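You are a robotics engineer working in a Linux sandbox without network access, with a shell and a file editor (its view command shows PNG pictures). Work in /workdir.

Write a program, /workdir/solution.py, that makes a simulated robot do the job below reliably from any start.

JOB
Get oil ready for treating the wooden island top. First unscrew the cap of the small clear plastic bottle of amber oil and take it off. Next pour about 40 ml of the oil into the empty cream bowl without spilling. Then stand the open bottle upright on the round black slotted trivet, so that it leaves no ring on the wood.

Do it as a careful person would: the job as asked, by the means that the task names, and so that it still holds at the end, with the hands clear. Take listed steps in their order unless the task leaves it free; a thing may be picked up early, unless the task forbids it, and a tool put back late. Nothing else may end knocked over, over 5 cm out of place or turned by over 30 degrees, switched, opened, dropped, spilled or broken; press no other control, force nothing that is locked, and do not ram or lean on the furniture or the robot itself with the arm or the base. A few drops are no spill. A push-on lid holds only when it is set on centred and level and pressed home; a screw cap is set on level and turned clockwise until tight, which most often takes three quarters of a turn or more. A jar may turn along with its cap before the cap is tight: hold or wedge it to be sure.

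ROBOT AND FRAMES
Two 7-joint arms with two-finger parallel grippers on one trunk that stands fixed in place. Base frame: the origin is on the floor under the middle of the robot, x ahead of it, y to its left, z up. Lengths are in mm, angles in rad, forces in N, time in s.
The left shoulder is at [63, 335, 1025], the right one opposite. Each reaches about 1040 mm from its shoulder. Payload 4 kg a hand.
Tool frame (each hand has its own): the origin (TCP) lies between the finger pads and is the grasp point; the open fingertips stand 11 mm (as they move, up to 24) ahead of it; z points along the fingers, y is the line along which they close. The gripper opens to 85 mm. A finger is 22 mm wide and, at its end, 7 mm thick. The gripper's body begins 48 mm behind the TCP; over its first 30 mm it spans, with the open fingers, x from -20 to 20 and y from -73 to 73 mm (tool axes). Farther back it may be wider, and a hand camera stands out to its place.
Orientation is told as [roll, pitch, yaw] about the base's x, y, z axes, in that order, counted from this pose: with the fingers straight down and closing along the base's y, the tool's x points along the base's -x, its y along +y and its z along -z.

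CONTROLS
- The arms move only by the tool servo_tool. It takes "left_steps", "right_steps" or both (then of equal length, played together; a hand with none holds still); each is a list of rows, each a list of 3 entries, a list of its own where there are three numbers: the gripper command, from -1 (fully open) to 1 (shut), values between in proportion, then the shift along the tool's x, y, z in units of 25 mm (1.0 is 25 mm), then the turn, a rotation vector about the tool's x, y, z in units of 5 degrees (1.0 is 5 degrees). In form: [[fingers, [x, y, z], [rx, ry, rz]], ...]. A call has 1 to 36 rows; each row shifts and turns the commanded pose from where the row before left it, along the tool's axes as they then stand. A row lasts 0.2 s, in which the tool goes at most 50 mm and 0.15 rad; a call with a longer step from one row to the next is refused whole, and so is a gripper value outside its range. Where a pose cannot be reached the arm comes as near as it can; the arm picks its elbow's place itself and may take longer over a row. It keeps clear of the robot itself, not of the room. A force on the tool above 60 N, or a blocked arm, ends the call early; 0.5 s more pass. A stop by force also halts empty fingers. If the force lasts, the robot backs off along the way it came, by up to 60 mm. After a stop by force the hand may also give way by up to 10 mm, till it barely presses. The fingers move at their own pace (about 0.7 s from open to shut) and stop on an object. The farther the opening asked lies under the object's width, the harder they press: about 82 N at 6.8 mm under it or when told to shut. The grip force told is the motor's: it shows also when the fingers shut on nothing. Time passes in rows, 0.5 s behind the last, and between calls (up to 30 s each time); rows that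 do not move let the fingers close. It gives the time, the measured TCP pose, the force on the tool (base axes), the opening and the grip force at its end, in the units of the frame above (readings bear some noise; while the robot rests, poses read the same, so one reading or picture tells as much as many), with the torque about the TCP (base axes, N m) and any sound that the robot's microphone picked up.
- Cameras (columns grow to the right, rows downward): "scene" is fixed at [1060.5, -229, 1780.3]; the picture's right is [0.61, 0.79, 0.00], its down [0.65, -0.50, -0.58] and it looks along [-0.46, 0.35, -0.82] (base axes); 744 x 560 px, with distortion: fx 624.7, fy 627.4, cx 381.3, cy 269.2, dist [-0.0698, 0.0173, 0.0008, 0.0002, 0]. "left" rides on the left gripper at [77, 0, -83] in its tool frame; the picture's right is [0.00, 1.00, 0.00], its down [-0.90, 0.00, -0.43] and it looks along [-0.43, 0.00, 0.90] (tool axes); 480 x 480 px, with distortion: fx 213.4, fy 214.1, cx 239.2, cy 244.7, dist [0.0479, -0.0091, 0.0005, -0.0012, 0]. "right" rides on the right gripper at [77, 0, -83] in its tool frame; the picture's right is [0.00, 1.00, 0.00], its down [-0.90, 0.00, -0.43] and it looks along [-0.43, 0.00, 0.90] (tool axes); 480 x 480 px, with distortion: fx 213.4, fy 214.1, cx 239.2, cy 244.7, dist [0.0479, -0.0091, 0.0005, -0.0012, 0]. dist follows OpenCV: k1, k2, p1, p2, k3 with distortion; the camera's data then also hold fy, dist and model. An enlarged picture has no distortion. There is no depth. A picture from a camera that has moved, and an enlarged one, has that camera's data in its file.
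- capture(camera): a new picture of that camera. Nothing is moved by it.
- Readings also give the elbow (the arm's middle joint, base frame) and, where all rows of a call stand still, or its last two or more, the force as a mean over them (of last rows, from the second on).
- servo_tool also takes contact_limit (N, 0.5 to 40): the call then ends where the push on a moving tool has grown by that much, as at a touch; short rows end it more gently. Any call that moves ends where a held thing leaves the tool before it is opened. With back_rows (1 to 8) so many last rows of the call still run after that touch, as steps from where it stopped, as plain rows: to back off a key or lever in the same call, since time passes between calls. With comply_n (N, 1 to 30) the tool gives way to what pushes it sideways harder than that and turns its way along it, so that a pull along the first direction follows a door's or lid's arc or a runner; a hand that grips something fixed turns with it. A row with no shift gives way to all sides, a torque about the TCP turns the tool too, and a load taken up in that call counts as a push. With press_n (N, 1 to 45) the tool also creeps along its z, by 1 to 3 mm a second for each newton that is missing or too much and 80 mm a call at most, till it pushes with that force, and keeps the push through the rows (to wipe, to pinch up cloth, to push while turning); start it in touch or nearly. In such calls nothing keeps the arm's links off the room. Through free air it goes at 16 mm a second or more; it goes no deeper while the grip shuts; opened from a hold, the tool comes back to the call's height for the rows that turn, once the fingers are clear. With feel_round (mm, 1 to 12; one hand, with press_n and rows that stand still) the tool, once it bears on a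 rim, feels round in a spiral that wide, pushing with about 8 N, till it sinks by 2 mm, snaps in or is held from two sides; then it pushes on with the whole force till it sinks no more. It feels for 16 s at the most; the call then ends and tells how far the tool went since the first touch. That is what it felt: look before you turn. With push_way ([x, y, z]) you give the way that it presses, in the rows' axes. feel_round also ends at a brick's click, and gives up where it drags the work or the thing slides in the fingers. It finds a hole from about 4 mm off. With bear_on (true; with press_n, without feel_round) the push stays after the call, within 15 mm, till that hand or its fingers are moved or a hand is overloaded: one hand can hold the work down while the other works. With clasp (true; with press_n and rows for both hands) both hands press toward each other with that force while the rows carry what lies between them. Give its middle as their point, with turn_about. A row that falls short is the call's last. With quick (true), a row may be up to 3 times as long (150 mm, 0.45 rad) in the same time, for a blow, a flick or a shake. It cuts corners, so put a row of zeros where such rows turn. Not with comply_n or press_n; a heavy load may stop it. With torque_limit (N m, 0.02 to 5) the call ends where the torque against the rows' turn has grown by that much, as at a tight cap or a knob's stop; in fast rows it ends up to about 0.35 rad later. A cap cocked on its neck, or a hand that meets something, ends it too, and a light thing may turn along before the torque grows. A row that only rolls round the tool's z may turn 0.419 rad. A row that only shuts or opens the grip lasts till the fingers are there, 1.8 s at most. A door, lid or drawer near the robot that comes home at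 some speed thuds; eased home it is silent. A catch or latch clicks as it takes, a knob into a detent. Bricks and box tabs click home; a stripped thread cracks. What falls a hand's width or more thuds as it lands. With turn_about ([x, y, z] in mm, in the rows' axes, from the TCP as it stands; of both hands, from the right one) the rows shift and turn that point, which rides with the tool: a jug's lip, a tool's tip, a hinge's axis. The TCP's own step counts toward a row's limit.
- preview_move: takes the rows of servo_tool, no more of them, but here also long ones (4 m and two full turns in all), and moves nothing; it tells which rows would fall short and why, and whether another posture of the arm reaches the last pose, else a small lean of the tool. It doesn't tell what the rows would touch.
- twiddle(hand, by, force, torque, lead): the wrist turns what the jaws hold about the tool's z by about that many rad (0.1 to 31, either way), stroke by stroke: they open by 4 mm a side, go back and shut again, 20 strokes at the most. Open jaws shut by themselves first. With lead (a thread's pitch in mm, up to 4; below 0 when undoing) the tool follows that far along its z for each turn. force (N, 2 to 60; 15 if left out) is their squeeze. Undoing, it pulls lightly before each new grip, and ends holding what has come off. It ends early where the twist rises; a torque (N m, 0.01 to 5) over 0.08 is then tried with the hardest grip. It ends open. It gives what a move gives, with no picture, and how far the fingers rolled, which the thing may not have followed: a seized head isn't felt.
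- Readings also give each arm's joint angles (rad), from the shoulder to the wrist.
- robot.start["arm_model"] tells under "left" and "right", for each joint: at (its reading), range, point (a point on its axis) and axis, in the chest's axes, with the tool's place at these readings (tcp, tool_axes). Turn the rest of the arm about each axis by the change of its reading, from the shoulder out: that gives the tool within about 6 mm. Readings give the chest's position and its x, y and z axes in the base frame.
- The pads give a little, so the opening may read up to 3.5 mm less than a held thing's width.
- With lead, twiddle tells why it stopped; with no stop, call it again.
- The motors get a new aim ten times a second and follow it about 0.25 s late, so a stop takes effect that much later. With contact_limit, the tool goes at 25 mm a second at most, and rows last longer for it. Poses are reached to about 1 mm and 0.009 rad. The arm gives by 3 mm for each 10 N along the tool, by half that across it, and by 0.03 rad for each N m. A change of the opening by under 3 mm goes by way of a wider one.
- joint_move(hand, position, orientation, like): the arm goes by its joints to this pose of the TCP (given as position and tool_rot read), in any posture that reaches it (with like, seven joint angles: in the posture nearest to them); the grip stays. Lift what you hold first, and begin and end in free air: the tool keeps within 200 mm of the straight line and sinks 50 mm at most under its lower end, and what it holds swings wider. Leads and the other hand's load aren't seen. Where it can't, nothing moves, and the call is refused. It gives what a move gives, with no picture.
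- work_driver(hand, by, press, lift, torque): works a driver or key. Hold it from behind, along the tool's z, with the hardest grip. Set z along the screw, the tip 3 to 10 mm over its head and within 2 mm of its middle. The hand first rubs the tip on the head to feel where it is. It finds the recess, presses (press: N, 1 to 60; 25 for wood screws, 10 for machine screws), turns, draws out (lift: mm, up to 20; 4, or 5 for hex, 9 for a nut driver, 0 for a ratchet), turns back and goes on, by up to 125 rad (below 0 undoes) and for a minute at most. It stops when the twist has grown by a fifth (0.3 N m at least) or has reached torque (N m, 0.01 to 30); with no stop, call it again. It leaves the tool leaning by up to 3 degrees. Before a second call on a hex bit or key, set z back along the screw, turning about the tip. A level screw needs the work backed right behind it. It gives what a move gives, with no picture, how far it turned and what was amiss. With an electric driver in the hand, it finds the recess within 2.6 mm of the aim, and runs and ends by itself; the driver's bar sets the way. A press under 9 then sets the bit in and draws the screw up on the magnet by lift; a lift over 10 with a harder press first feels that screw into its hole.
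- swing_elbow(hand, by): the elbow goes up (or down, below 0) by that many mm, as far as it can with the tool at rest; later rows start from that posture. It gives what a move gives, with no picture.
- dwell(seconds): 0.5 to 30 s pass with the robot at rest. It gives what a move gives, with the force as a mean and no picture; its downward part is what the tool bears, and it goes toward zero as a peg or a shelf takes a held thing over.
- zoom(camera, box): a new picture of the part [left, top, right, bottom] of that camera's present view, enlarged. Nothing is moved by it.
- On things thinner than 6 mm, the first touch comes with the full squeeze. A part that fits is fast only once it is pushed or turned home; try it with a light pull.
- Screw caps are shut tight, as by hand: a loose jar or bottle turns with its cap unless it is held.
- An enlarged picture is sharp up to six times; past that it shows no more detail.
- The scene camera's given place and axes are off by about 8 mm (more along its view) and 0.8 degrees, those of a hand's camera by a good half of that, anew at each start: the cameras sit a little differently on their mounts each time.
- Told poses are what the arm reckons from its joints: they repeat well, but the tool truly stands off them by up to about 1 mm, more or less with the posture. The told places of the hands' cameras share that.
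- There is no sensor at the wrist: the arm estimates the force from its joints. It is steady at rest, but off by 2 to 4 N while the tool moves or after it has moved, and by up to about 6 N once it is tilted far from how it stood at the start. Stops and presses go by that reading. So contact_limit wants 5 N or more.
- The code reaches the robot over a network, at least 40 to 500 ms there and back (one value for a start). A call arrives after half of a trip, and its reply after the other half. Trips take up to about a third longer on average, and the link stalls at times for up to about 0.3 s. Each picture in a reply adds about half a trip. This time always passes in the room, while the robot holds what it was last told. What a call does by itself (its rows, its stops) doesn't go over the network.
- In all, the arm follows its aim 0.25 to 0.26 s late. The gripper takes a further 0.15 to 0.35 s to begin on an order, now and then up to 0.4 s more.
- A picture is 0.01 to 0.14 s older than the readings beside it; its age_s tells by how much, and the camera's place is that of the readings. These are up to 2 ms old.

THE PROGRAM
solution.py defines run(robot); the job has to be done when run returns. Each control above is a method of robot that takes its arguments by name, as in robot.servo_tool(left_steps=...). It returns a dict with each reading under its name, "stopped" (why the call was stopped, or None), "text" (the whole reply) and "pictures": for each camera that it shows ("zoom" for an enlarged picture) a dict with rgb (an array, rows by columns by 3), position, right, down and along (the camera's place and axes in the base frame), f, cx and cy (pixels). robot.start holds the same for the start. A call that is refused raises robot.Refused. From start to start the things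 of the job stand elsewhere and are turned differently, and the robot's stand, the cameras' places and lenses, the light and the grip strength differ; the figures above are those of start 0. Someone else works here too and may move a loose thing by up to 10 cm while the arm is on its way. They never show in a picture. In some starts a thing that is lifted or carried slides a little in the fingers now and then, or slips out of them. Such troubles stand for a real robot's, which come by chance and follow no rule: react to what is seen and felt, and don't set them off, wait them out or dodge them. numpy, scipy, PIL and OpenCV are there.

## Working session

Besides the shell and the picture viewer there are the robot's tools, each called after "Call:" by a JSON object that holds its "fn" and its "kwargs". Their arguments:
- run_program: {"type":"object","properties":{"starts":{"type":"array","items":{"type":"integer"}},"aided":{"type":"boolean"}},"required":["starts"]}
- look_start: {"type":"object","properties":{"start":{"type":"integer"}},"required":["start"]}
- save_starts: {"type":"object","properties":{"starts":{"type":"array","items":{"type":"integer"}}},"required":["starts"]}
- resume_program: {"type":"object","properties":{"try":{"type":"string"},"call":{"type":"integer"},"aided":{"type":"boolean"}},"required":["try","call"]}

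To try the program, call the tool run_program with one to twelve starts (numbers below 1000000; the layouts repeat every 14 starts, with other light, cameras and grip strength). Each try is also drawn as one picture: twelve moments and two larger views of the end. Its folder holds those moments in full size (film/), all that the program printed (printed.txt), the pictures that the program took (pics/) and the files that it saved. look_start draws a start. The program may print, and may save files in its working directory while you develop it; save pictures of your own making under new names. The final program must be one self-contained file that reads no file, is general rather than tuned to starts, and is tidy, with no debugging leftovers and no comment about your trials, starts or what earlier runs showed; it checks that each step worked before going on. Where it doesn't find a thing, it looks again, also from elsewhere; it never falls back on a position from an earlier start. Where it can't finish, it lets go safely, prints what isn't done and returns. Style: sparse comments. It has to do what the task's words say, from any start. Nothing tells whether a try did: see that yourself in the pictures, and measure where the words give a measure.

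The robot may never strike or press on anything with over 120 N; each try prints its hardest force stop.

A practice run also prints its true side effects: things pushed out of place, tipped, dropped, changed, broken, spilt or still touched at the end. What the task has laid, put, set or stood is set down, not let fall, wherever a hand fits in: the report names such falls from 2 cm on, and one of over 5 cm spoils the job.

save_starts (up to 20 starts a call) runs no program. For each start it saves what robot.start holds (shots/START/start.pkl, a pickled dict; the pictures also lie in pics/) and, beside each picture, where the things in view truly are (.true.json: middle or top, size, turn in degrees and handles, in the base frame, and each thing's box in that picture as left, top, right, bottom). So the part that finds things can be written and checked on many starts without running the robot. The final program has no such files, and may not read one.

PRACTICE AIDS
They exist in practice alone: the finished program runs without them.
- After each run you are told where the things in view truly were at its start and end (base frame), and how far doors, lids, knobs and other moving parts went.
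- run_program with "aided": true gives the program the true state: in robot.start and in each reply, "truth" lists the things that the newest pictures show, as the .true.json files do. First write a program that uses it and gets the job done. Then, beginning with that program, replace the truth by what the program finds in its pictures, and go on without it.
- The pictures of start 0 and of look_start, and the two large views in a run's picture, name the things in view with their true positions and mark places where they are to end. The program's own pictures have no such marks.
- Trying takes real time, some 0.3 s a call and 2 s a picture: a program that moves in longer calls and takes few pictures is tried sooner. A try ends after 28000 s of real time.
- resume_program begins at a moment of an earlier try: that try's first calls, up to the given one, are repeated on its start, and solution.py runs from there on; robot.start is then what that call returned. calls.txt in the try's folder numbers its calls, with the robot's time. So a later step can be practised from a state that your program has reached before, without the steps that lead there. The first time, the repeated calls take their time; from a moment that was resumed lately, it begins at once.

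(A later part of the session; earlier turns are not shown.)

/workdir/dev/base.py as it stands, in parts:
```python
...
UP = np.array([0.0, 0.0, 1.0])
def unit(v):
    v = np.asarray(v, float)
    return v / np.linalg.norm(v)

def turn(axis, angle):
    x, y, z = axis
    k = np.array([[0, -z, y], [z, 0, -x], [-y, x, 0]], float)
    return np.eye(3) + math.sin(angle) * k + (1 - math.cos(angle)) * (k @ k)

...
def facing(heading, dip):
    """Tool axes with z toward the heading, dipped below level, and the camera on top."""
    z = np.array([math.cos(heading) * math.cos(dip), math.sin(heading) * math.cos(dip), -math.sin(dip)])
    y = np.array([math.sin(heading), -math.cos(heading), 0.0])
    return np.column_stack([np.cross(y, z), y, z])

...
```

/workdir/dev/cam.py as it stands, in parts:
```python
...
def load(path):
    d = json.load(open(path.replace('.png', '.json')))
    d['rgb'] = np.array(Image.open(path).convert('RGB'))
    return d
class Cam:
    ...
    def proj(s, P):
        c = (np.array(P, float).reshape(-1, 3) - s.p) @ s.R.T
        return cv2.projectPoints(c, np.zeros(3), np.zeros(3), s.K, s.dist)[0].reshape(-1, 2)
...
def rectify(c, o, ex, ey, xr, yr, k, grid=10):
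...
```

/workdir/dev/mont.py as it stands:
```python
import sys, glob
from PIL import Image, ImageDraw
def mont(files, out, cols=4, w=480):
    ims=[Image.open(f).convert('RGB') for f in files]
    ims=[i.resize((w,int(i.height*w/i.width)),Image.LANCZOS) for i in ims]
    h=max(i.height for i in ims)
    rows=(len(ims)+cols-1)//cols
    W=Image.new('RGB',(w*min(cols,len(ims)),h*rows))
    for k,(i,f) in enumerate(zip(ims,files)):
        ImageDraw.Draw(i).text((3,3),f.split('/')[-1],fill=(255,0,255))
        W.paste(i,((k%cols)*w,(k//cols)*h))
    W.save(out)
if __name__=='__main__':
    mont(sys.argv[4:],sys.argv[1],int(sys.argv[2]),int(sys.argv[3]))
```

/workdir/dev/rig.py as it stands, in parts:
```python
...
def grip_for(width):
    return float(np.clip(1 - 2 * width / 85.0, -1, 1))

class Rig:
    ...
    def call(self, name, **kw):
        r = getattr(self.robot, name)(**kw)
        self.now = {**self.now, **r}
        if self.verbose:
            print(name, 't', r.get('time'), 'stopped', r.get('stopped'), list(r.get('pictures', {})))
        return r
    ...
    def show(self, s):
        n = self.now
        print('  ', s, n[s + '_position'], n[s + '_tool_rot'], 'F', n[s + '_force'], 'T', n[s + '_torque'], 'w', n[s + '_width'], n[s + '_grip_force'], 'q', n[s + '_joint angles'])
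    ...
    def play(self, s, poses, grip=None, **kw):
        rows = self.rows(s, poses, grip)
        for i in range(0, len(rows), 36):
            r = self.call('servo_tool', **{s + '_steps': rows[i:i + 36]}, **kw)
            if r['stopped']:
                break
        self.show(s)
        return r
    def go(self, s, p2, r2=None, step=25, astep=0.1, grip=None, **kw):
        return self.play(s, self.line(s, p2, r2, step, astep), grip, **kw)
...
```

Call:
{"fn": "run_program", "kwargs": {"starts": [0], "aided": true}}

```text
start 0: the program ran to its end; ended at 90 s after 28 calls; force stops 0; side effects: block oil is still touched; picture: runs/006_start0/film.png
truly, at the start (base frame, mm): block oil bottle middle [705.0, 40.0, 989.0], turned 25.0 degrees; prep bowl middle [792.0, 242.0, 949.0], turned 68.0 degrees; trivet top [817.0, -116.0, 933.0], turned -90.0 degrees; lid middle [705.0, 40.0, 1058.0], turned 25.0 degrees
truly, at the end (base frame, mm): block oil bottle middle [700.0, 59.0, 1069.0], turned 24.0 degrees; prep bowl middle [792.0, 242.0, 949.0], turned 68.0 degrees; trivet top [817.0, -116.0, 933.0], turned -90.0 degrees; lid middle [660.0, 419.0, 923.0], turned 13.0 degrees; trivet middle [817.0, -116.0, 924.0], turned -90.0 degrees; egg bowl middle [1110.0, 60.0, 949.0], turned 0.0 degrees; egg middle [1114.0, 41.0, 943.0], turned -132.0 degrees; egg middle [1114.0, 84.0, 944.0], turned -160.0 degrees
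truly, parts that move: gadget drawer slides from 0 (shut) to 470 (open) mm: 0 at the start, 0 to 0 on the way, 0 at the end
ne ['left']
servo_tool t 35.0 stopped None []
   left [625.4, 52.5, 1150.6] [0.005, 0.318, 2.674] F [-1.2, -1.4, 1.2] T [0.22, -0.23, 0.11] w 45.2 0.0 q [0.538, 0.564, 0.206, 0.806, -0.143, 1.464, 0.082]
capture t None stopped None ['right']
twiddle t 62.8 stopped it has come off its thread and is still held []
   left [622.7, 53.7, 1159.8] [0.058, -0.295, -0.649] F [-1.6, -1.8, 0.0] T [0.33, -0.36, 0.26] w 29.1 81.3 q [0.698, 0.606, 0.628, 0.754, -0.412, 1.564, -2.775]
servo_tool t 64.6 stopped None []
   left [611.2, 59.3, 1202.1] [0.058, -0.295, -0.648] F [0.5, -1.7, -1.9] T [0.26, -0.14, 0.0] w 29.1 35.5 q [0.66, 0.606, 0.623, 0.6, -0.422, 1.705, -2.805]
heading 2.4935926535897934
servo_tool t 68.3 stopped None []
   left [618.5, 400.1, 1130.5] [0.0, 0.0, -0.65] F [-1.0, -1.7, 0.0] T [0.3, -0.36, -0.05] w 29.1 35.8 q [0.07, 0.688, 0.607, 0.649, -0.389, 1.876, -2.192]
servo_tool t 70.7 stopped None []
   left [659.8, 420.0, 960.3] [0.0, -0.002, -0.65] F [-2.2, -1.6, 1.5] T [0.24, -0.32, -0.03] w 29.1 36.0 q [0.103, 0.822, 0.614, 0.977, -0.438, 1.454, -2.094]
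servo_tool t 73.0 stopped stopped in row 7 (left hand): the force on the tool changed by as much as was asked; the commanded pose now lies on the row's line, as far along as the tool got []
   left [659.5, 419.8, 941.2] [0.0, 0.0, -0.65] F [-0.1, -3.5, 0.9] T [0.47, -0.13, -0.14] w 29.1 35.9 q [0.108, 0.833, 0.609, 1.019, -0.443, 1.405, -2.084]
servo_tool t 74.5 stopped None []
   left [659.5, 420.0, 941.2] [0.002, 0.0, -0.65] F [0.0, -2.5, 0.8] T [0.34, -0.15, -0.05] w 60.1 0.0 q [0.108, 0.833, 0.609, 1.019, -0.443, 1.405, -2.084]
servo_tool t 77.0 stopped None []
   left [620.7, 420.6, 1129.6] [0.002, -0.002, -0.65] F [-1.0, -2.0, -1.6] T [0.29, -0.29, 0.07] w 60.1 0.0 q [0.031, 0.703, 0.623, 0.623, -0.408, 1.887, -2.159]
servo_tool t 82.1 stopped None []
   left [620.9, 420.3, 1130.1] [0.0, -0.002, -3.14] F [-0.6, -1.0, -1.0] T [0.23, -0.28, -0.06] w 85.3 0.2 q [-0.106, 0.688, 0.18, 0.595, -0.119, 1.868, 0.209]
[ 739.348  356.078 1093.15 ]
servo_tool t 86.1 stopped None []
   left [743.2, 363.2, 1092.4] [0.007, 0.874, 2.45] F [0.6, -1.6, 1.2] T [0.38, 0.03, 0.03] w 85.3 0.1 q [-0.504, 0.604, -0.267, 1.251, -0.735, 0.923, 1.358]
capture t None stopped None ['left']
servo_tool t 88.8 stopped None []
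   right [700.1, 59.7, 1065.3] [-0.003, 1.36, -2.618] F [-0.7, -1.4, -3.7] T [0.23, -0.17, -0.33] w 53.3 49.2 q [0.222, 0.682, -0.51, 1.806, -0.253, -0.698, 0.483]
capture t None stopped None ['right']
```

```bash
cd /workdir/dev && cat > ../solution.py <<'EOF'
import sys, os
sys.path.insert(0, '/workdir/dev')
from rig import *
from cam import Cam
D = math.radians

def run(robot):
    g = Rig(robot)
    g.grip['right'] = grip_for(47)
    GH = 70
    h = math.atan2(40 + 335, 705 - 63)
    R = facing(h, D(12))
    bowl = np.array([792, 242, 915.])
    psi = h + D(80)
    d = np.array([math.cos(psi), math.sin(psi), 0])
    axis = np.cross(UP, d)
    lip_local = (148 - GH) * UP + 11 * d
    def pose(th):
        T = turn(axis, D(th))
        z = max(115, 85 + 148 * math.cos(D(th)) + 16 * math.sin(D(th)) - max(0, th - 55) * 1.0)
        lip = bowl - 15 * d + z * UP
        return lip - T @ lip_local, T @ R
    c = Cam(g.call('capture', camera='left')['pictures']['left'])
    u, v = c.proj(bowl + 40 * UP)[0]
    box = [int(u - 75), int(v - 85), int(u + 75), int(v + 65)]
    g.go('right', *pose(0), step=15)
    g.play('right', [pose(t) for t in np.arange(3, 69.1, 3)])
    last = 69
    for th in [72, 75, 77, 78, 79, 80, 81, 82, 83]:
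        g.play('right', [pose(t) for t in np.linspace(last, th, 4)[1:]])
        last = th
        print('tilt', th, g.now['time'], g.now['text'].split('chest axes')[1][50:])
        g.call('zoom', camera='left', box=box)
        g.call('capture', camera='right')
        r = g.call('dwell', seconds=2); g.show('right')
    g.call('zoom', camera='left', box=box)
    g.play('right', [pose(t) for t in np.arange(80, -1, -4)])
    g.call('zoom', camera='left', box=box)
    r = g.call('capture', camera='right')
    print(r['truth'])
EOF
```

```text
(no output)
```

Call:
{"fn": "resume_program", "kwargs": {"try": "006_start0", "call": 28, "aided": true}}

```text
start 0: the program ran to its end; ended at 154 s after 43 calls; force stops 0; side effects: block oil is still touched; picture: runs/007_start0/film.png
truly, at the start (base frame, mm): block oil bottle middle [705.0, 40.0, 989.0], turned 25.0 degrees; prep bowl middle [792.0, 242.0, 949.0], turned 68.0 degrees; trivet top [817.0, -116.0, 933.0], turned -90.0 degrees; lid middle [705.0, 40.0, 1058.0], turned 25.0 degrees
truly, at the end (base frame, mm): block oil bottle middle [802.0, 216.0, 1073.0], turned 24.0 degrees; prep bowl middle [795.0, 251.0, 949.0], turned 69.0 degrees; trivet top [817.0, -116.0, 933.0], turned -90.0 degrees; lid middle [660.0, 419.0, 923.0], turned 13.0 degrees; egg middle [1114.0, 84.0, 944.0], turned -160.0 degrees; trivet middle [817.0, -116.0, 924.0], turned -90.0 degrees; egg bowl middle [1110.0, 60.0, 949.0], turned 0.0 degrees; egg middle [1114.0, 41.0, 943.0], turned -132.0 degrees
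truly, parts that move: gadget drawer slides from 0 (shut) to 470 (open) mm: 0 at the start, 0 to 0 on the way, 0 at the end
opped None []
   right [824.5, 154.2, 1028.8] [1.372, 0.12, -1.421] F [-1.0, 0.2, -2.6] T [0.14, -0.19, -0.54] w 53.3 49.3 q [1.197, 1.314, 1.314, 1.079, -1.271, 0.101, 1.497]
servo_tool t 138.4 stopped None []
   right [824.4, 154.0, 1029.7] [1.367, 0.103, -1.432] F [-0.7, -0.1, -3.4] T [0.09, -0.26, -0.5] w 53.3 49.2 q [1.208, 1.347, 1.395, 1.066, -1.255, 0.162, 1.429]
tilt 82 138.4 0]]
zoom t None stopped None ['zoom']
capture t None stopped None ['right']
dwell t 142.3 stopped None []
   right [824.5, 154.1, 1029.8] [1.367, 0.105, -1.432] F [-0.7, -0.2, -3.3] T [0.04, -0.26, -0.48] w 53.3 48.9 q [1.208, 1.347, 1.393, 1.066, -1.255, 0.161, 1.431]
servo_tool t 143.7 stopped None []
   right [824.2, 153.9, 1031.6] [1.379, 0.078, -1.419] F [-1.8, -1.5, -4.0] T [0.06, -0.32, -0.32] w 53.3 48.6 q [1.204, 1.33, 1.353, 1.077, -1.255, 0.12, 1.489]
tilt 83 143.7 0]]
zoom t None stopped None ['zoom']
capture t None stopped None ['right']
dwell t 147.6 stopped None []
   right [824.2, 153.9, 1031.4] [1.378, 0.079, -1.421] F [-1.3, -1.8, -4.4] T [0.08, -0.34, -0.28] w 53.3 48.6 q [1.204, 1.33, 1.353, 1.077, -1.255, 0.12, 1.489]
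zoom t None stopped None ['zoom']
servo_tool t 153.2 stopped None []
   right [801.4, 216.5, 1069.5] [0.012, 1.359, -2.597] F [0.0, -2.4, -1.5] T [0.03, 0.04, 0.04] w 53.3 49.2 q [0.571, 0.956, -0.258, 1.089, -0.682, -0.363, 0.822]
zoom t None stopped None ['zoom']
capture t None stopped None ['right']
[{'name': 'block oil bottle', 'centre': [802.0, 216.0, 1073.0], 'size': [54.0, 54.0, 148.0], 'yaw': 24.0, 'tilt': 0, 'foot_top_z': [999.0, 1147.0]}, {'name': 'prep bowl', 'centre': [795.0, 251.0, 949.0], 'size': [150.0, 148.0, 68.0], 'yaw': 69.0, 'tilt': 0, 'foot_top_z': [915.0, 983.0]}, {'name': 'trivet', 'top': [817.0, -116.0, 933.0], 'size': [122.0, 122.0], 'yaw': -90.0}, {'name': 'lid', 'centre': [660.0, 419.0, 923.0], 'size': [30.0, 30.0, 16.0], 'yaw': 13.0, 'tilt': 0, 'foot_top_z': [915.0, 931.0]}, {'name': 'egg', 'centre': [1114.0, 84.0, 944.0], 'size': [43.0, 43.0, 57.0], 'yaw': -160.0, 'tilt': 100, 'foot_top_z': [916.0, 971.0]}, {'name': 'trivet', 'centre': [817.0, -116.0, 924.0], 'size': [180.0, 180.0, 18.0], 'yaw': -90.0, 'tilt': 0, 'foot_top_z': [915.0, 933.0]}, {'name': 'egg bowl', 'centre': [1110.0, 60.0, 949.0], 'size': [150.0, 148.0, 68.0], 'yaw': 0.0, 'tilt': 0, 'foot_top_z': [915.0, 983.0]}, {'name': 'egg', 'centre': [1114.0, 41.0, 943.0], 'size': [43.0, 43.0, 57.0], 'yaw': -132.0, 'tilt': 100, 'foot_top_z': [913.0, 973.0]}]
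```

```bash
cd /workdir; P=runs/007_start0/pics; python3 dev/mont.py /tmp/a.png 6 330 $(ls $P/*zoom.png) $(ls $P/*left.png | tail -1)  $(ls $P/*right.png | tail -10); grep -A1 '^servo' runs/007_start0/printed.txt | grep right
```

```text
   right [800.4, 218.6, 1069.4] [0.004, 1.36, -2.604] F [-0.3, -1.5, -1.6] T [0.01, -0.08, -0.3] w 53.3 48.7 q [0.578, 0.956, -0.246, 1.086, -0.681, -0.358, 0.81]
   right [824.3, 155.3, 1035.6] [1.326, 0.323, -1.433] F [-0.4, -0.5, -2.8] T [0.11, -0.07, -0.19] w 53.3 48.5 q [1.141, 1.187, 1.089, 1.091, -1.306, 0.023, 1.55]
   right [823.9, 155.4, 1031.1] [1.335, 0.276, -1.431] F [-0.1, -0.6, -3.5] T [0.11, -0.2, -0.27] w 53.3 48.6 q [1.162, 1.225, 1.157, 1.087, -1.3, 0.049, 1.524]
   right [824.0, 153.8, 1027.9] [1.337, 0.217, -1.427] F [-2.0, -1.7, 1.4] T [0.08, 0.11, -0.3] w 53.3 48.8 q [1.173, 1.251, 1.208, 1.086, -1.279, 0.077, 1.513]
   right [825.6, 154.0, 1022.0] [1.353, 0.187, -1.428] F [-1.0, -3.5, 3.1] T [0.07, 0.34, -0.24] w 53.3 49.7 q [1.182, 1.285, 1.243, 1.082, -1.286, 0.075, 1.506]
   right [823.5, 154.9, 1022.2] [1.363, 0.168, -1.424] F [0.3, -2.7, -0.8] T [0.13, -0.09, -0.23] w 53.3 48.7 q [1.189, 1.29, 1.246, 1.087, -1.279, 0.061, 1.511]
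   right [824.5, 154.2, 1025.7] [1.363, 0.153, -1.432] F [-1.5, -2.2, -1.4] T [0.21, 0.06, -0.25] w 53.3 49.7 q [1.199, 1.323, 1.333, 1.077, -1.283, 0.12, 1.457]
   right [824.2, 154.4, 1027.3] [1.362, 0.131, -1.423] F [-1.7, -2.4, -2.6] T [0.28, -0.16, -0.26] w 53.3 48.7 q [1.197, 1.309, 1.311, 1.079, -1.274, 0.11, 1.496]
   right [824.5, 154.3, 1028.7] [1.372, 0.119, -1.421] F [-1.1, -0.6, -3.4] T [0.17, -0.27, -0.44] w 53.3 49.5 q [1.199, 1.314, 1.314, 1.079, -1.271, 0.101, 1.497]
   right [824.4, 154.0, 1029.7] [1.367, 0.103, -1.432] F [-0.7, -0.1, -3.4] T [0.09, -0.26, -0.5] w 53.3 49.2 q [1.208, 1.347, 1.395, 1.066, -1.255, 0.162, 1.429]
   right [824.2, 153.9, 1031.6] [1.379, 0.078, -1.419] F [-1.8, -1.5, -4.0] T [0.06, -0.32, -0.32] w 53.3 48.6 q [1.204, 1.33, 1.353, 1.077, -1.255, 0.12, 1.489]
   right [801.4, 216.5, 1069.5] [0.012, 1.359, -2.597] F [0.0, -2.4, -1.5] T [0.03, 0.04, 0.04] w 53.3 49.2 q [0.571, 0.956, -0.258, 1.089, -0.682, -0.363, 0.822]
```

View /tmp/a.png

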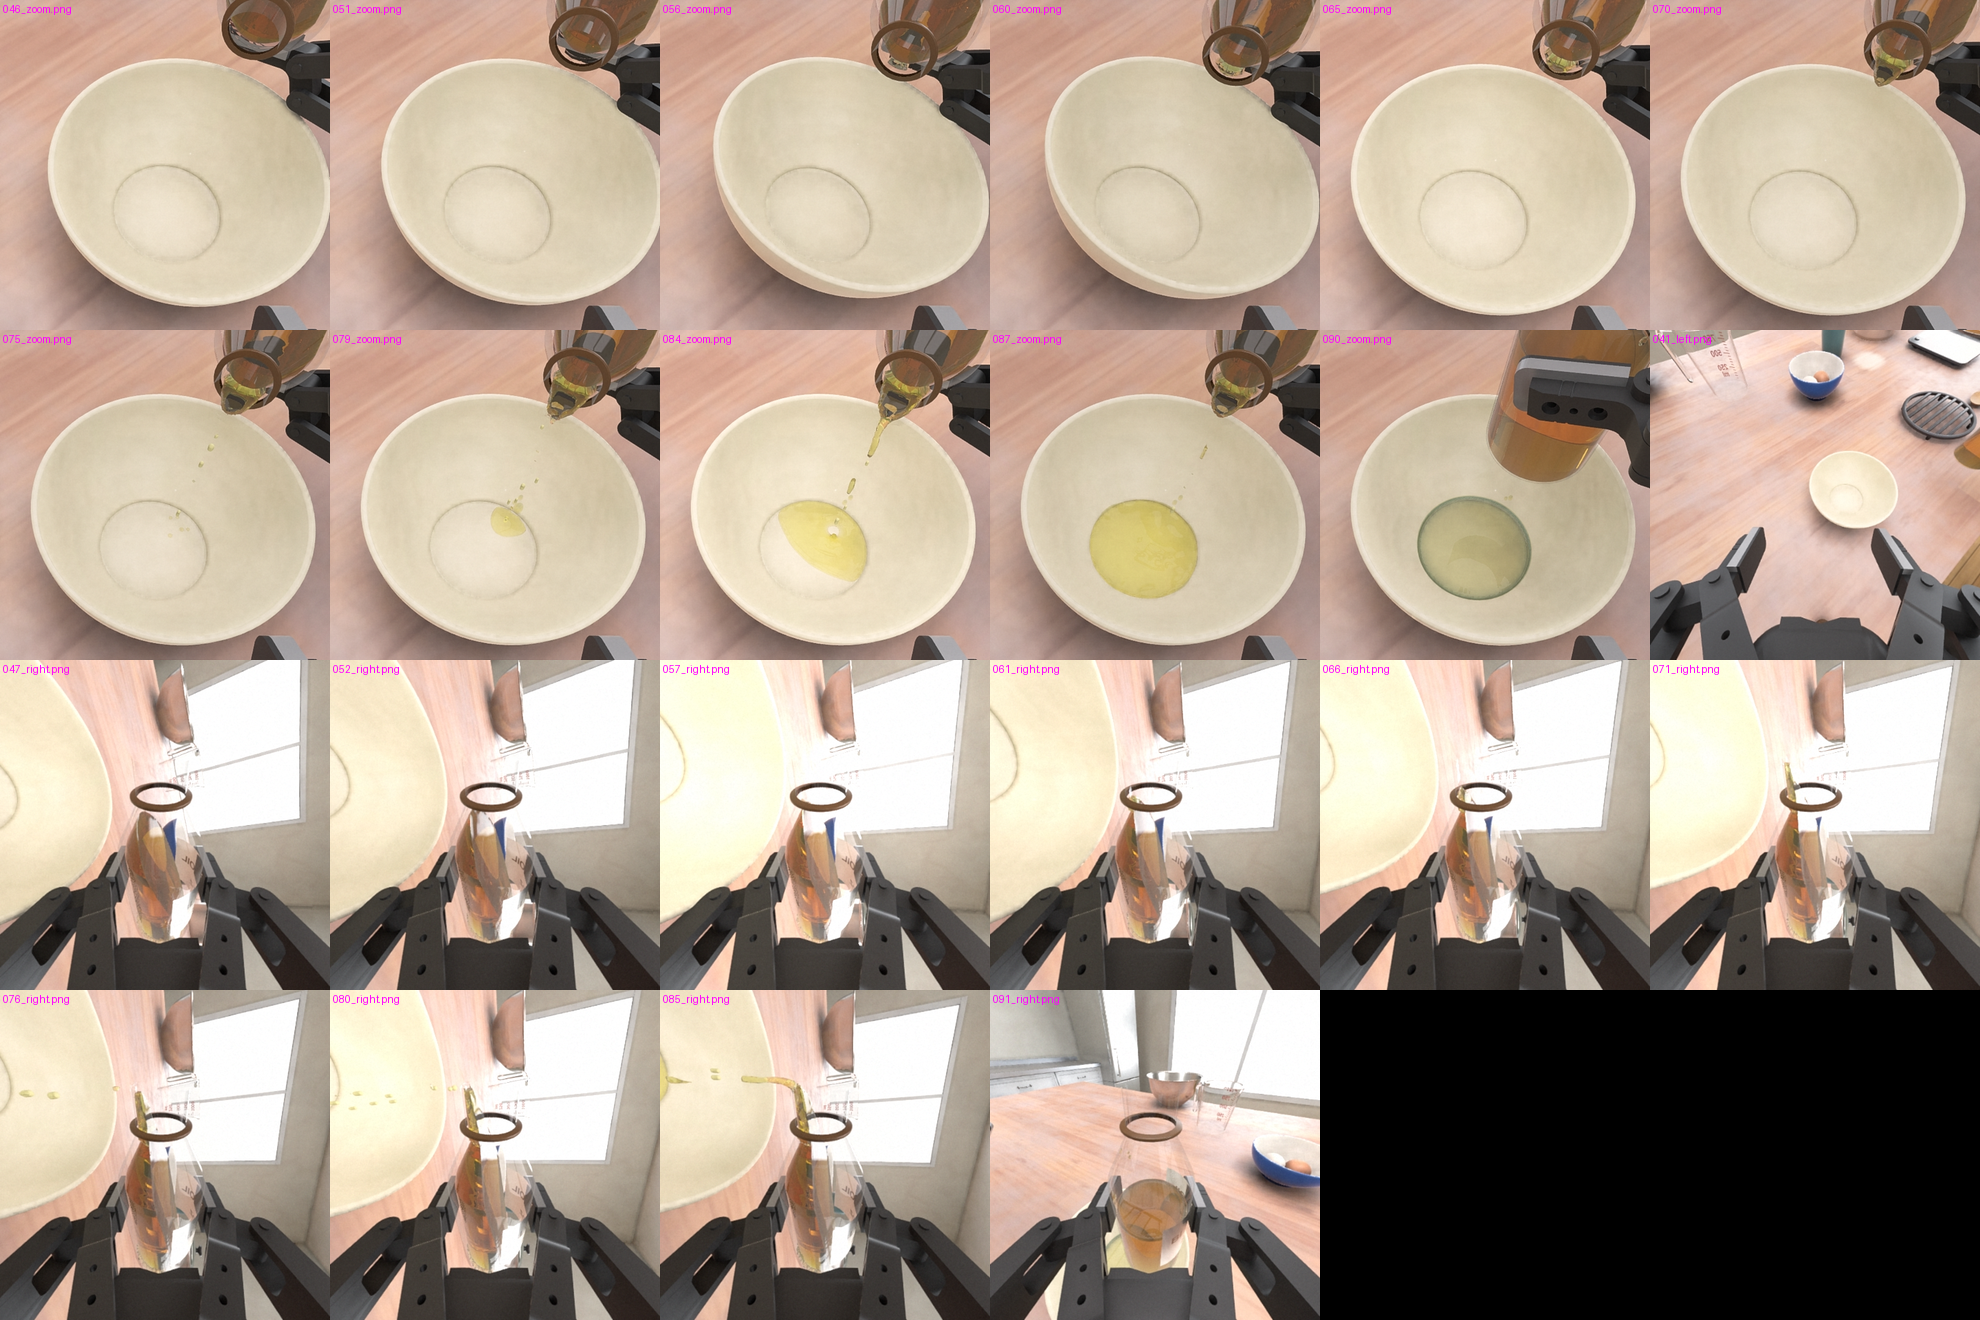

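```bash
cd /workdir/dev
cat > ../solution.py <<'EOF'
import sys, os
sys.path.insert(0, '/workdir/dev')
from rig import *
from cam import Cam
D = math.radians

def run(robot):
    g = Rig(robot, verbose=False)
    g.grip['right'] = grip_for(47)
    GH = 70
    h = math.atan2(40 + 335, 705 - 63)
    R = facing(h, D(12))
    bowl = np.array([792, 242, 915.])
    psi = h + D(60)
    d = np.array([math.cos(psi), math.sin(psi), 0])
    axis = np.cross(UP, d)
    lip_local = (148 - GH) * UP + 11 * d
    def pose(th):
        T = turn(axis, D(th))
        z = max(125, 100 + 148 * math.cos(D(th)) + 16 * math.sin(D(th)) - max(0, th - 55) * 0.7)
        lip = bowl - 15 * d + z * UP
        return lip - T @ lip_local, T @ R
    def tilt():
        p, r = g.pose('right')
        return math.degrees(math.acos((r @ R.T @ UP)[2]))
    c = Cam(g.call('capture', camera='left')['pictures']['left'])
    u, v = c.proj(bowl + 40 * UP)[0]
    box = [int(u - 75), int(v - 85), int(u + 75), int(v + 65)]
    g.call('zoom', camera='right', box=[150, 230, 330, 410])
    g.go('right', *pose(0), step=15)
    g.play('right', [pose(t) for t in np.arange(3, 78.1, 3)])
    g.play('right', [pose(t) for t in np.linspace(78, 86, 9)[1:]])
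    for k in range(8):
        print('tilt', tilt(), g.now['time'])
        g.call('zoom', camera='left', box=box)
        r = g.call('dwell', seconds=1 + k // 3)
    g.call('capture', camera='right')
    g.play('right', [pose(t) for t in np.arange(84, 70, -2)])
    for k in range(3):
        print('tilt', tilt(), g.now['time'])
        g.call('zoom', camera='left', box=box)
        r = g.call('dwell', seconds=1.5)
    g.play('right', [pose(t) for t in np.arange(68, -1, -4)])
    g.go('right', [700, 60, 1065], R, step=15, astep=0.05)
    g.call('zoom', camera='right', box=[150, 230, 330, 410])
    g.call('zoom', camera='left', box=box)
    r = g.call('capture', camera='right')
EOF
```

```text
(no output)
```

Call:
{"fn": "resume_program", "kwargs": {"try": "006_start0", "call": 28, "aided": true}}

```text
start 0: the program ran to its end; ended at 152 s after 34 calls; force stops 0; side effects: block oil is still touched; picture: runs/008_start0/film.png
truly, at the start (base frame, mm): block oil bottle middle [705.0, 40.0, 989.0], turned 25.0 degrees; prep bowl middle [792.0, 242.0, 949.0], turned 68.0 degrees; trivet top [817.0, -116.0, 933.0], turned -90.0 degrees; lid middle [705.0, 40.0, 1058.0], turned 25.0 degrees
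truly, at the end (base frame, mm): block oil bottle middle [701.0, 60.0, 1069.0], turned 24.0 degrees; prep bowl middle [792.0, 242.0, 949.0], turned 68.0 degrees; trivet top [817.0, -116.0, 933.0], turned -90.0 degrees; lid middle [660.0, 419.0, 923.0], turned 13.0 degrees; trivet middle [817.0, -116.0, 924.0], turned -90.0 degrees; egg bowl middle [1110.0, 60.0, 949.0], turned 0.0 degrees; egg middle [1114.0, 41.0, 943.0], turned -132.0 degrees; egg middle [1114.0, 84.0, 944.0], turned -160.0 degrees
   right [791.4, 216.4, 1084.8] [0.003, 1.36, -2.611] F [0.0, -2.7, -3.3] T [0.31, -0.18, -0.16] w 53.3 49.1 q [0.585, 0.92, -0.246, 1.112, -0.742, -0.363, 0.86]
   right [793.2, 148.8, 1039.8] [1.021, 0.103, -1.746] F [-0.4, -0.9, -0.5] T [0.14, 0.05, -0.21] w 53.3 49.3 q [1.061, 1.269, 1.442, 0.511, -0.63, 0.976, 0.646]
   right [791.3, 148.8, 1044.7] [1.049, -0.035, -1.744] F [-1.8, -0.9, -0.9] T [0.17, -0.07, -0.18] w 53.3 48.8 q [0.993, 1.295, 1.471, 0.3, -0.565, 1.134, 0.637]
tilt 86.02394944687968 103.4
tilt 86.00326951666251 105.8
tilt 86.00326951666251 108.2
tilt 86.02394944687968 110.7
tilt 86.02394944687968 114.0
tilt 86.02394944687968 117.4
tilt 86.02394944687968 120.8
tilt 86.02394944687968 125.2
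   right [792.1, 150.4, 1050.9] [0.993, 0.204, -1.754] F [-1.8, -1.2, -2.3] T [0.1, -0.35, -0.3] w 53.3 47.7 q [1.072, 1.225, 1.393, 0.574, -0.651, 0.923, 0.634]
tilt 71.97913480893226 132.4
tilt 72.09178939418389 135.4
tilt 72.09178939418389 138.2
   right [791.6, 215.0, 1085.4] [-0.007, 1.365, -2.614] F [0.2, -1.8, -2.8] T [0.0, -0.11, -0.25] w 53.3 48.0 q [0.565, 0.922, -0.274, 1.119, -0.707, -0.37, 0.848]
   right [700.4, 60.6, 1066.3] [-0.007, 1.363, -2.622] F [-1.5, -2.0, -2.3] T [0.11, -0.04, -0.29] w 53.3 48.4 q [0.208, 0.691, -0.536, 1.803, -0.265, -0.705, 0.508]
```

```bash
cd /workdir; P=runs/008_start0/pics; python3 dev/mont.py /tmp/a.png 6 330 $(ls $P/*zoom.png)  $(ls $P/*right.png | tail -2)
```

```text
(no output)
```

View /tmp/a.png

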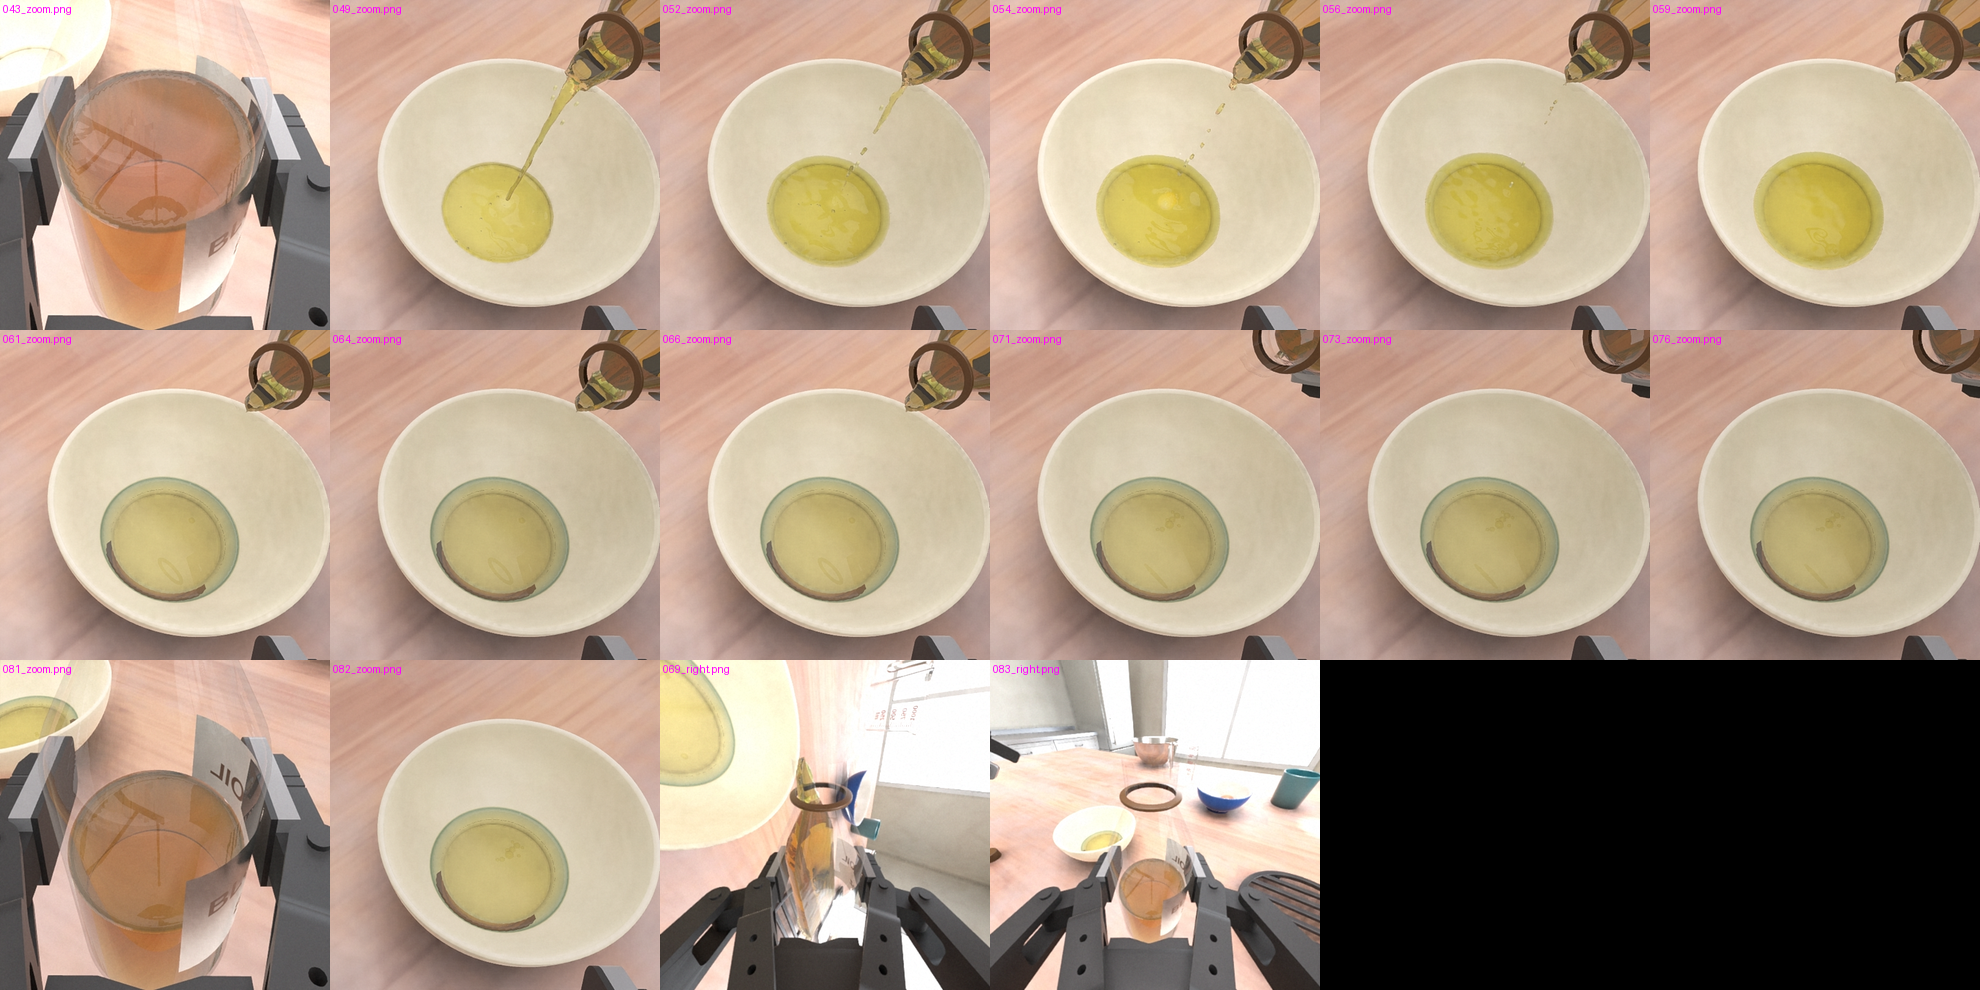

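```bash
cd /workdir/dev
cat > ../solution.py <<'EOF'
import sys, os
sys.path.insert(0, '/workdir/dev')
from rig import *
from cam import Cam
D = math.radians

def run(robot):
    g = Rig(robot, verbose=False)
    g.show = lambda s: None
    g.grip['right'] = grip_for(47)
    GH = 70
    h = math.atan2(40 + 335, 705 - 63)
    R = facing(h, D(12))
    bowl = np.array([792, 242, 915.])
    psi = h + D(60)
    d = np.array([math.cos(psi), math.sin(psi), 0])
    axis = np.cross(UP, d)
    lip_local = (148 - GH) * UP + 11 * d
    def pose(th):
        T = turn(axis, D(th))
        z = max(125, 100 + 148 * math.cos(D(th)) + 16 * math.sin(D(th)) - max(0, th - 55) * 0.7)
        lip = bowl - 15 * d + z * UP
        return lip - T @ lip_local, T @ R
    def tilt():
        p, r = g.pose('right')
        return math.degrees(math.acos((r @ R.T @ UP)[2]))
    def shot(name, cam, at, half):
        c = Cam(g.call('capture', camera=cam)['pictures'][cam])
        u, v = c.proj(at)[0]
        z = g.call('zoom', camera=cam, box=[int(u - half), int(v - half), int(u + half), int(v + half)])['pictures']['zoom']
        pickle.dump((z, g.pose('right'), g.pose('left')), open(name + '.pkl', 'wb'))
    obs = g.pose('left')
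    RS = facing(-0.9, 0)
    side = np.array([620, 200, 1110.]) - RS @ np.array([77, 0, -83.]), RS
    RT = facing(0, D(65))
    top = bowl + [-30, 10, 260] - RT @ np.array([77, 0, -83.]), RT
    def measure(k):
        g.go('right', [745, 20, 1125], R, step=15, astep=0.05)
        shot(f'obl{k}', 'left', bowl + 35 * UP, 65)
        g.go('left', *top)
        shot(f'top{k}', 'left', bowl + 35 * UP, 90)
        g.go('left', side[0] + 60 * UP, RS)
        g.go('left', *side)
        shot(f'side{k}', 'left', [745, 20, 1130], 100)
        z = g.call('zoom', camera='right', box=[110, 150, 370, 410])['pictures']['zoom']
        pickle.dump((z, g.pose('right'), g.pose('left')), open(f'own{k}.pkl', 'wb'))
        g.go('left', side[0] + 70 * UP, RS)
        g.go('left', *obs)
    measure(0)
    for k, th in enumerate([84, 86, 87.5, 89], 1):
        g.go('right', *pose(0), step=15)
        g.play('right', [pose(t) for t in np.arange(3, 78.1, 3)])
        g.play('right', [pose(t) for t in np.linspace(78, th, 13)[1:]])
        g.call('dwell', seconds=15)
        print('tilt', tilt(), g.now['time'])
        g.play('right', [pose(t) for t in np.arange(80, -1, -4)])
        measure(k)
EOF
```

```text
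(no output)
```

Call:
{"fn": "resume_program", "kwargs": {"try": "006_start0", "call": 28}}

```text
start 0: the program ran to its end; ended at 332 s after 85 calls; force stops 0; side effects: block oil is still touched; picture: runs/009_start0/film.png
truly, at the start (base frame, mm): block oil bottle middle [705.0, 40.0, 989.0], turned 25.0 degrees; prep bowl middle [792.0, 242.0, 949.0], turned 68.0 degrees; trivet top [817.0, -116.0, 933.0], turned -90.0 degrees; lid middle [705.0, 40.0, 1058.0], turned 25.0 degrees
truly, at the end (base frame, mm): block oil bottle middle [745.0, 20.0, 1127.0], turned 24.0 degrees; prep bowl middle [792.0, 242.0, 949.0], turned 68.0 degrees; trivet top [817.0, -116.0, 933.0], turned -90.0 degrees; lid middle [660.0, 419.0, 923.0], turned 13.0 degrees; trivet middle [817.0, -116.0, 924.0], turned -90.0 degrees; egg bowl middle [1110.0, 60.0, 949.0], turned 0.0 degrees; egg middle [1114.0, 41.0, 943.0], turned -132.0 degrees; egg middle [1114.0, 84.0, 944.0], turned -160.0 degrees; wooden spoon middle [780.0, -380.0, 923.0], turned 92.0 degrees
tilt 83.9791541765711 138.0
tilt 86.06439297509384 193.7
tilt 87.37645015902498 248.9
tilt 88.6011661864488 304.3
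```

```bash
cd /workdir/dev; python3 - <<'EOF'
import pickle
from cam import *
from base import *
rows=[]
for n in ('side','own','obl','top'):
    r=[]
    for k in range(5):
        z,pr,pl=pickle.load(open(f'../runs/009_start0/{n}{k}.pkl','rb'))
        if n=='side':
            c=Cam(z); o=pr[0]-[0,0,70]; d=o-c.p; d[2]=0; d=unit(d); ex=np.cross(d,UP)
            im=rectify(c,o,ex,UP,(-40,40),(-5,155),5)
        else: im=cv2.resize(z['rgb'],(400,400),interpolation=cv2.INTER_AREA)
        r.append(im)
    rows.append(np.hstack(r))
Image.fromarray(np.vstack(rows[:2])).save('/tmp/a.png')
Image.fromarray(np.vstack(rows[2:])).save('/tmp/b.png')
EOF
```

```text
(no output)
```

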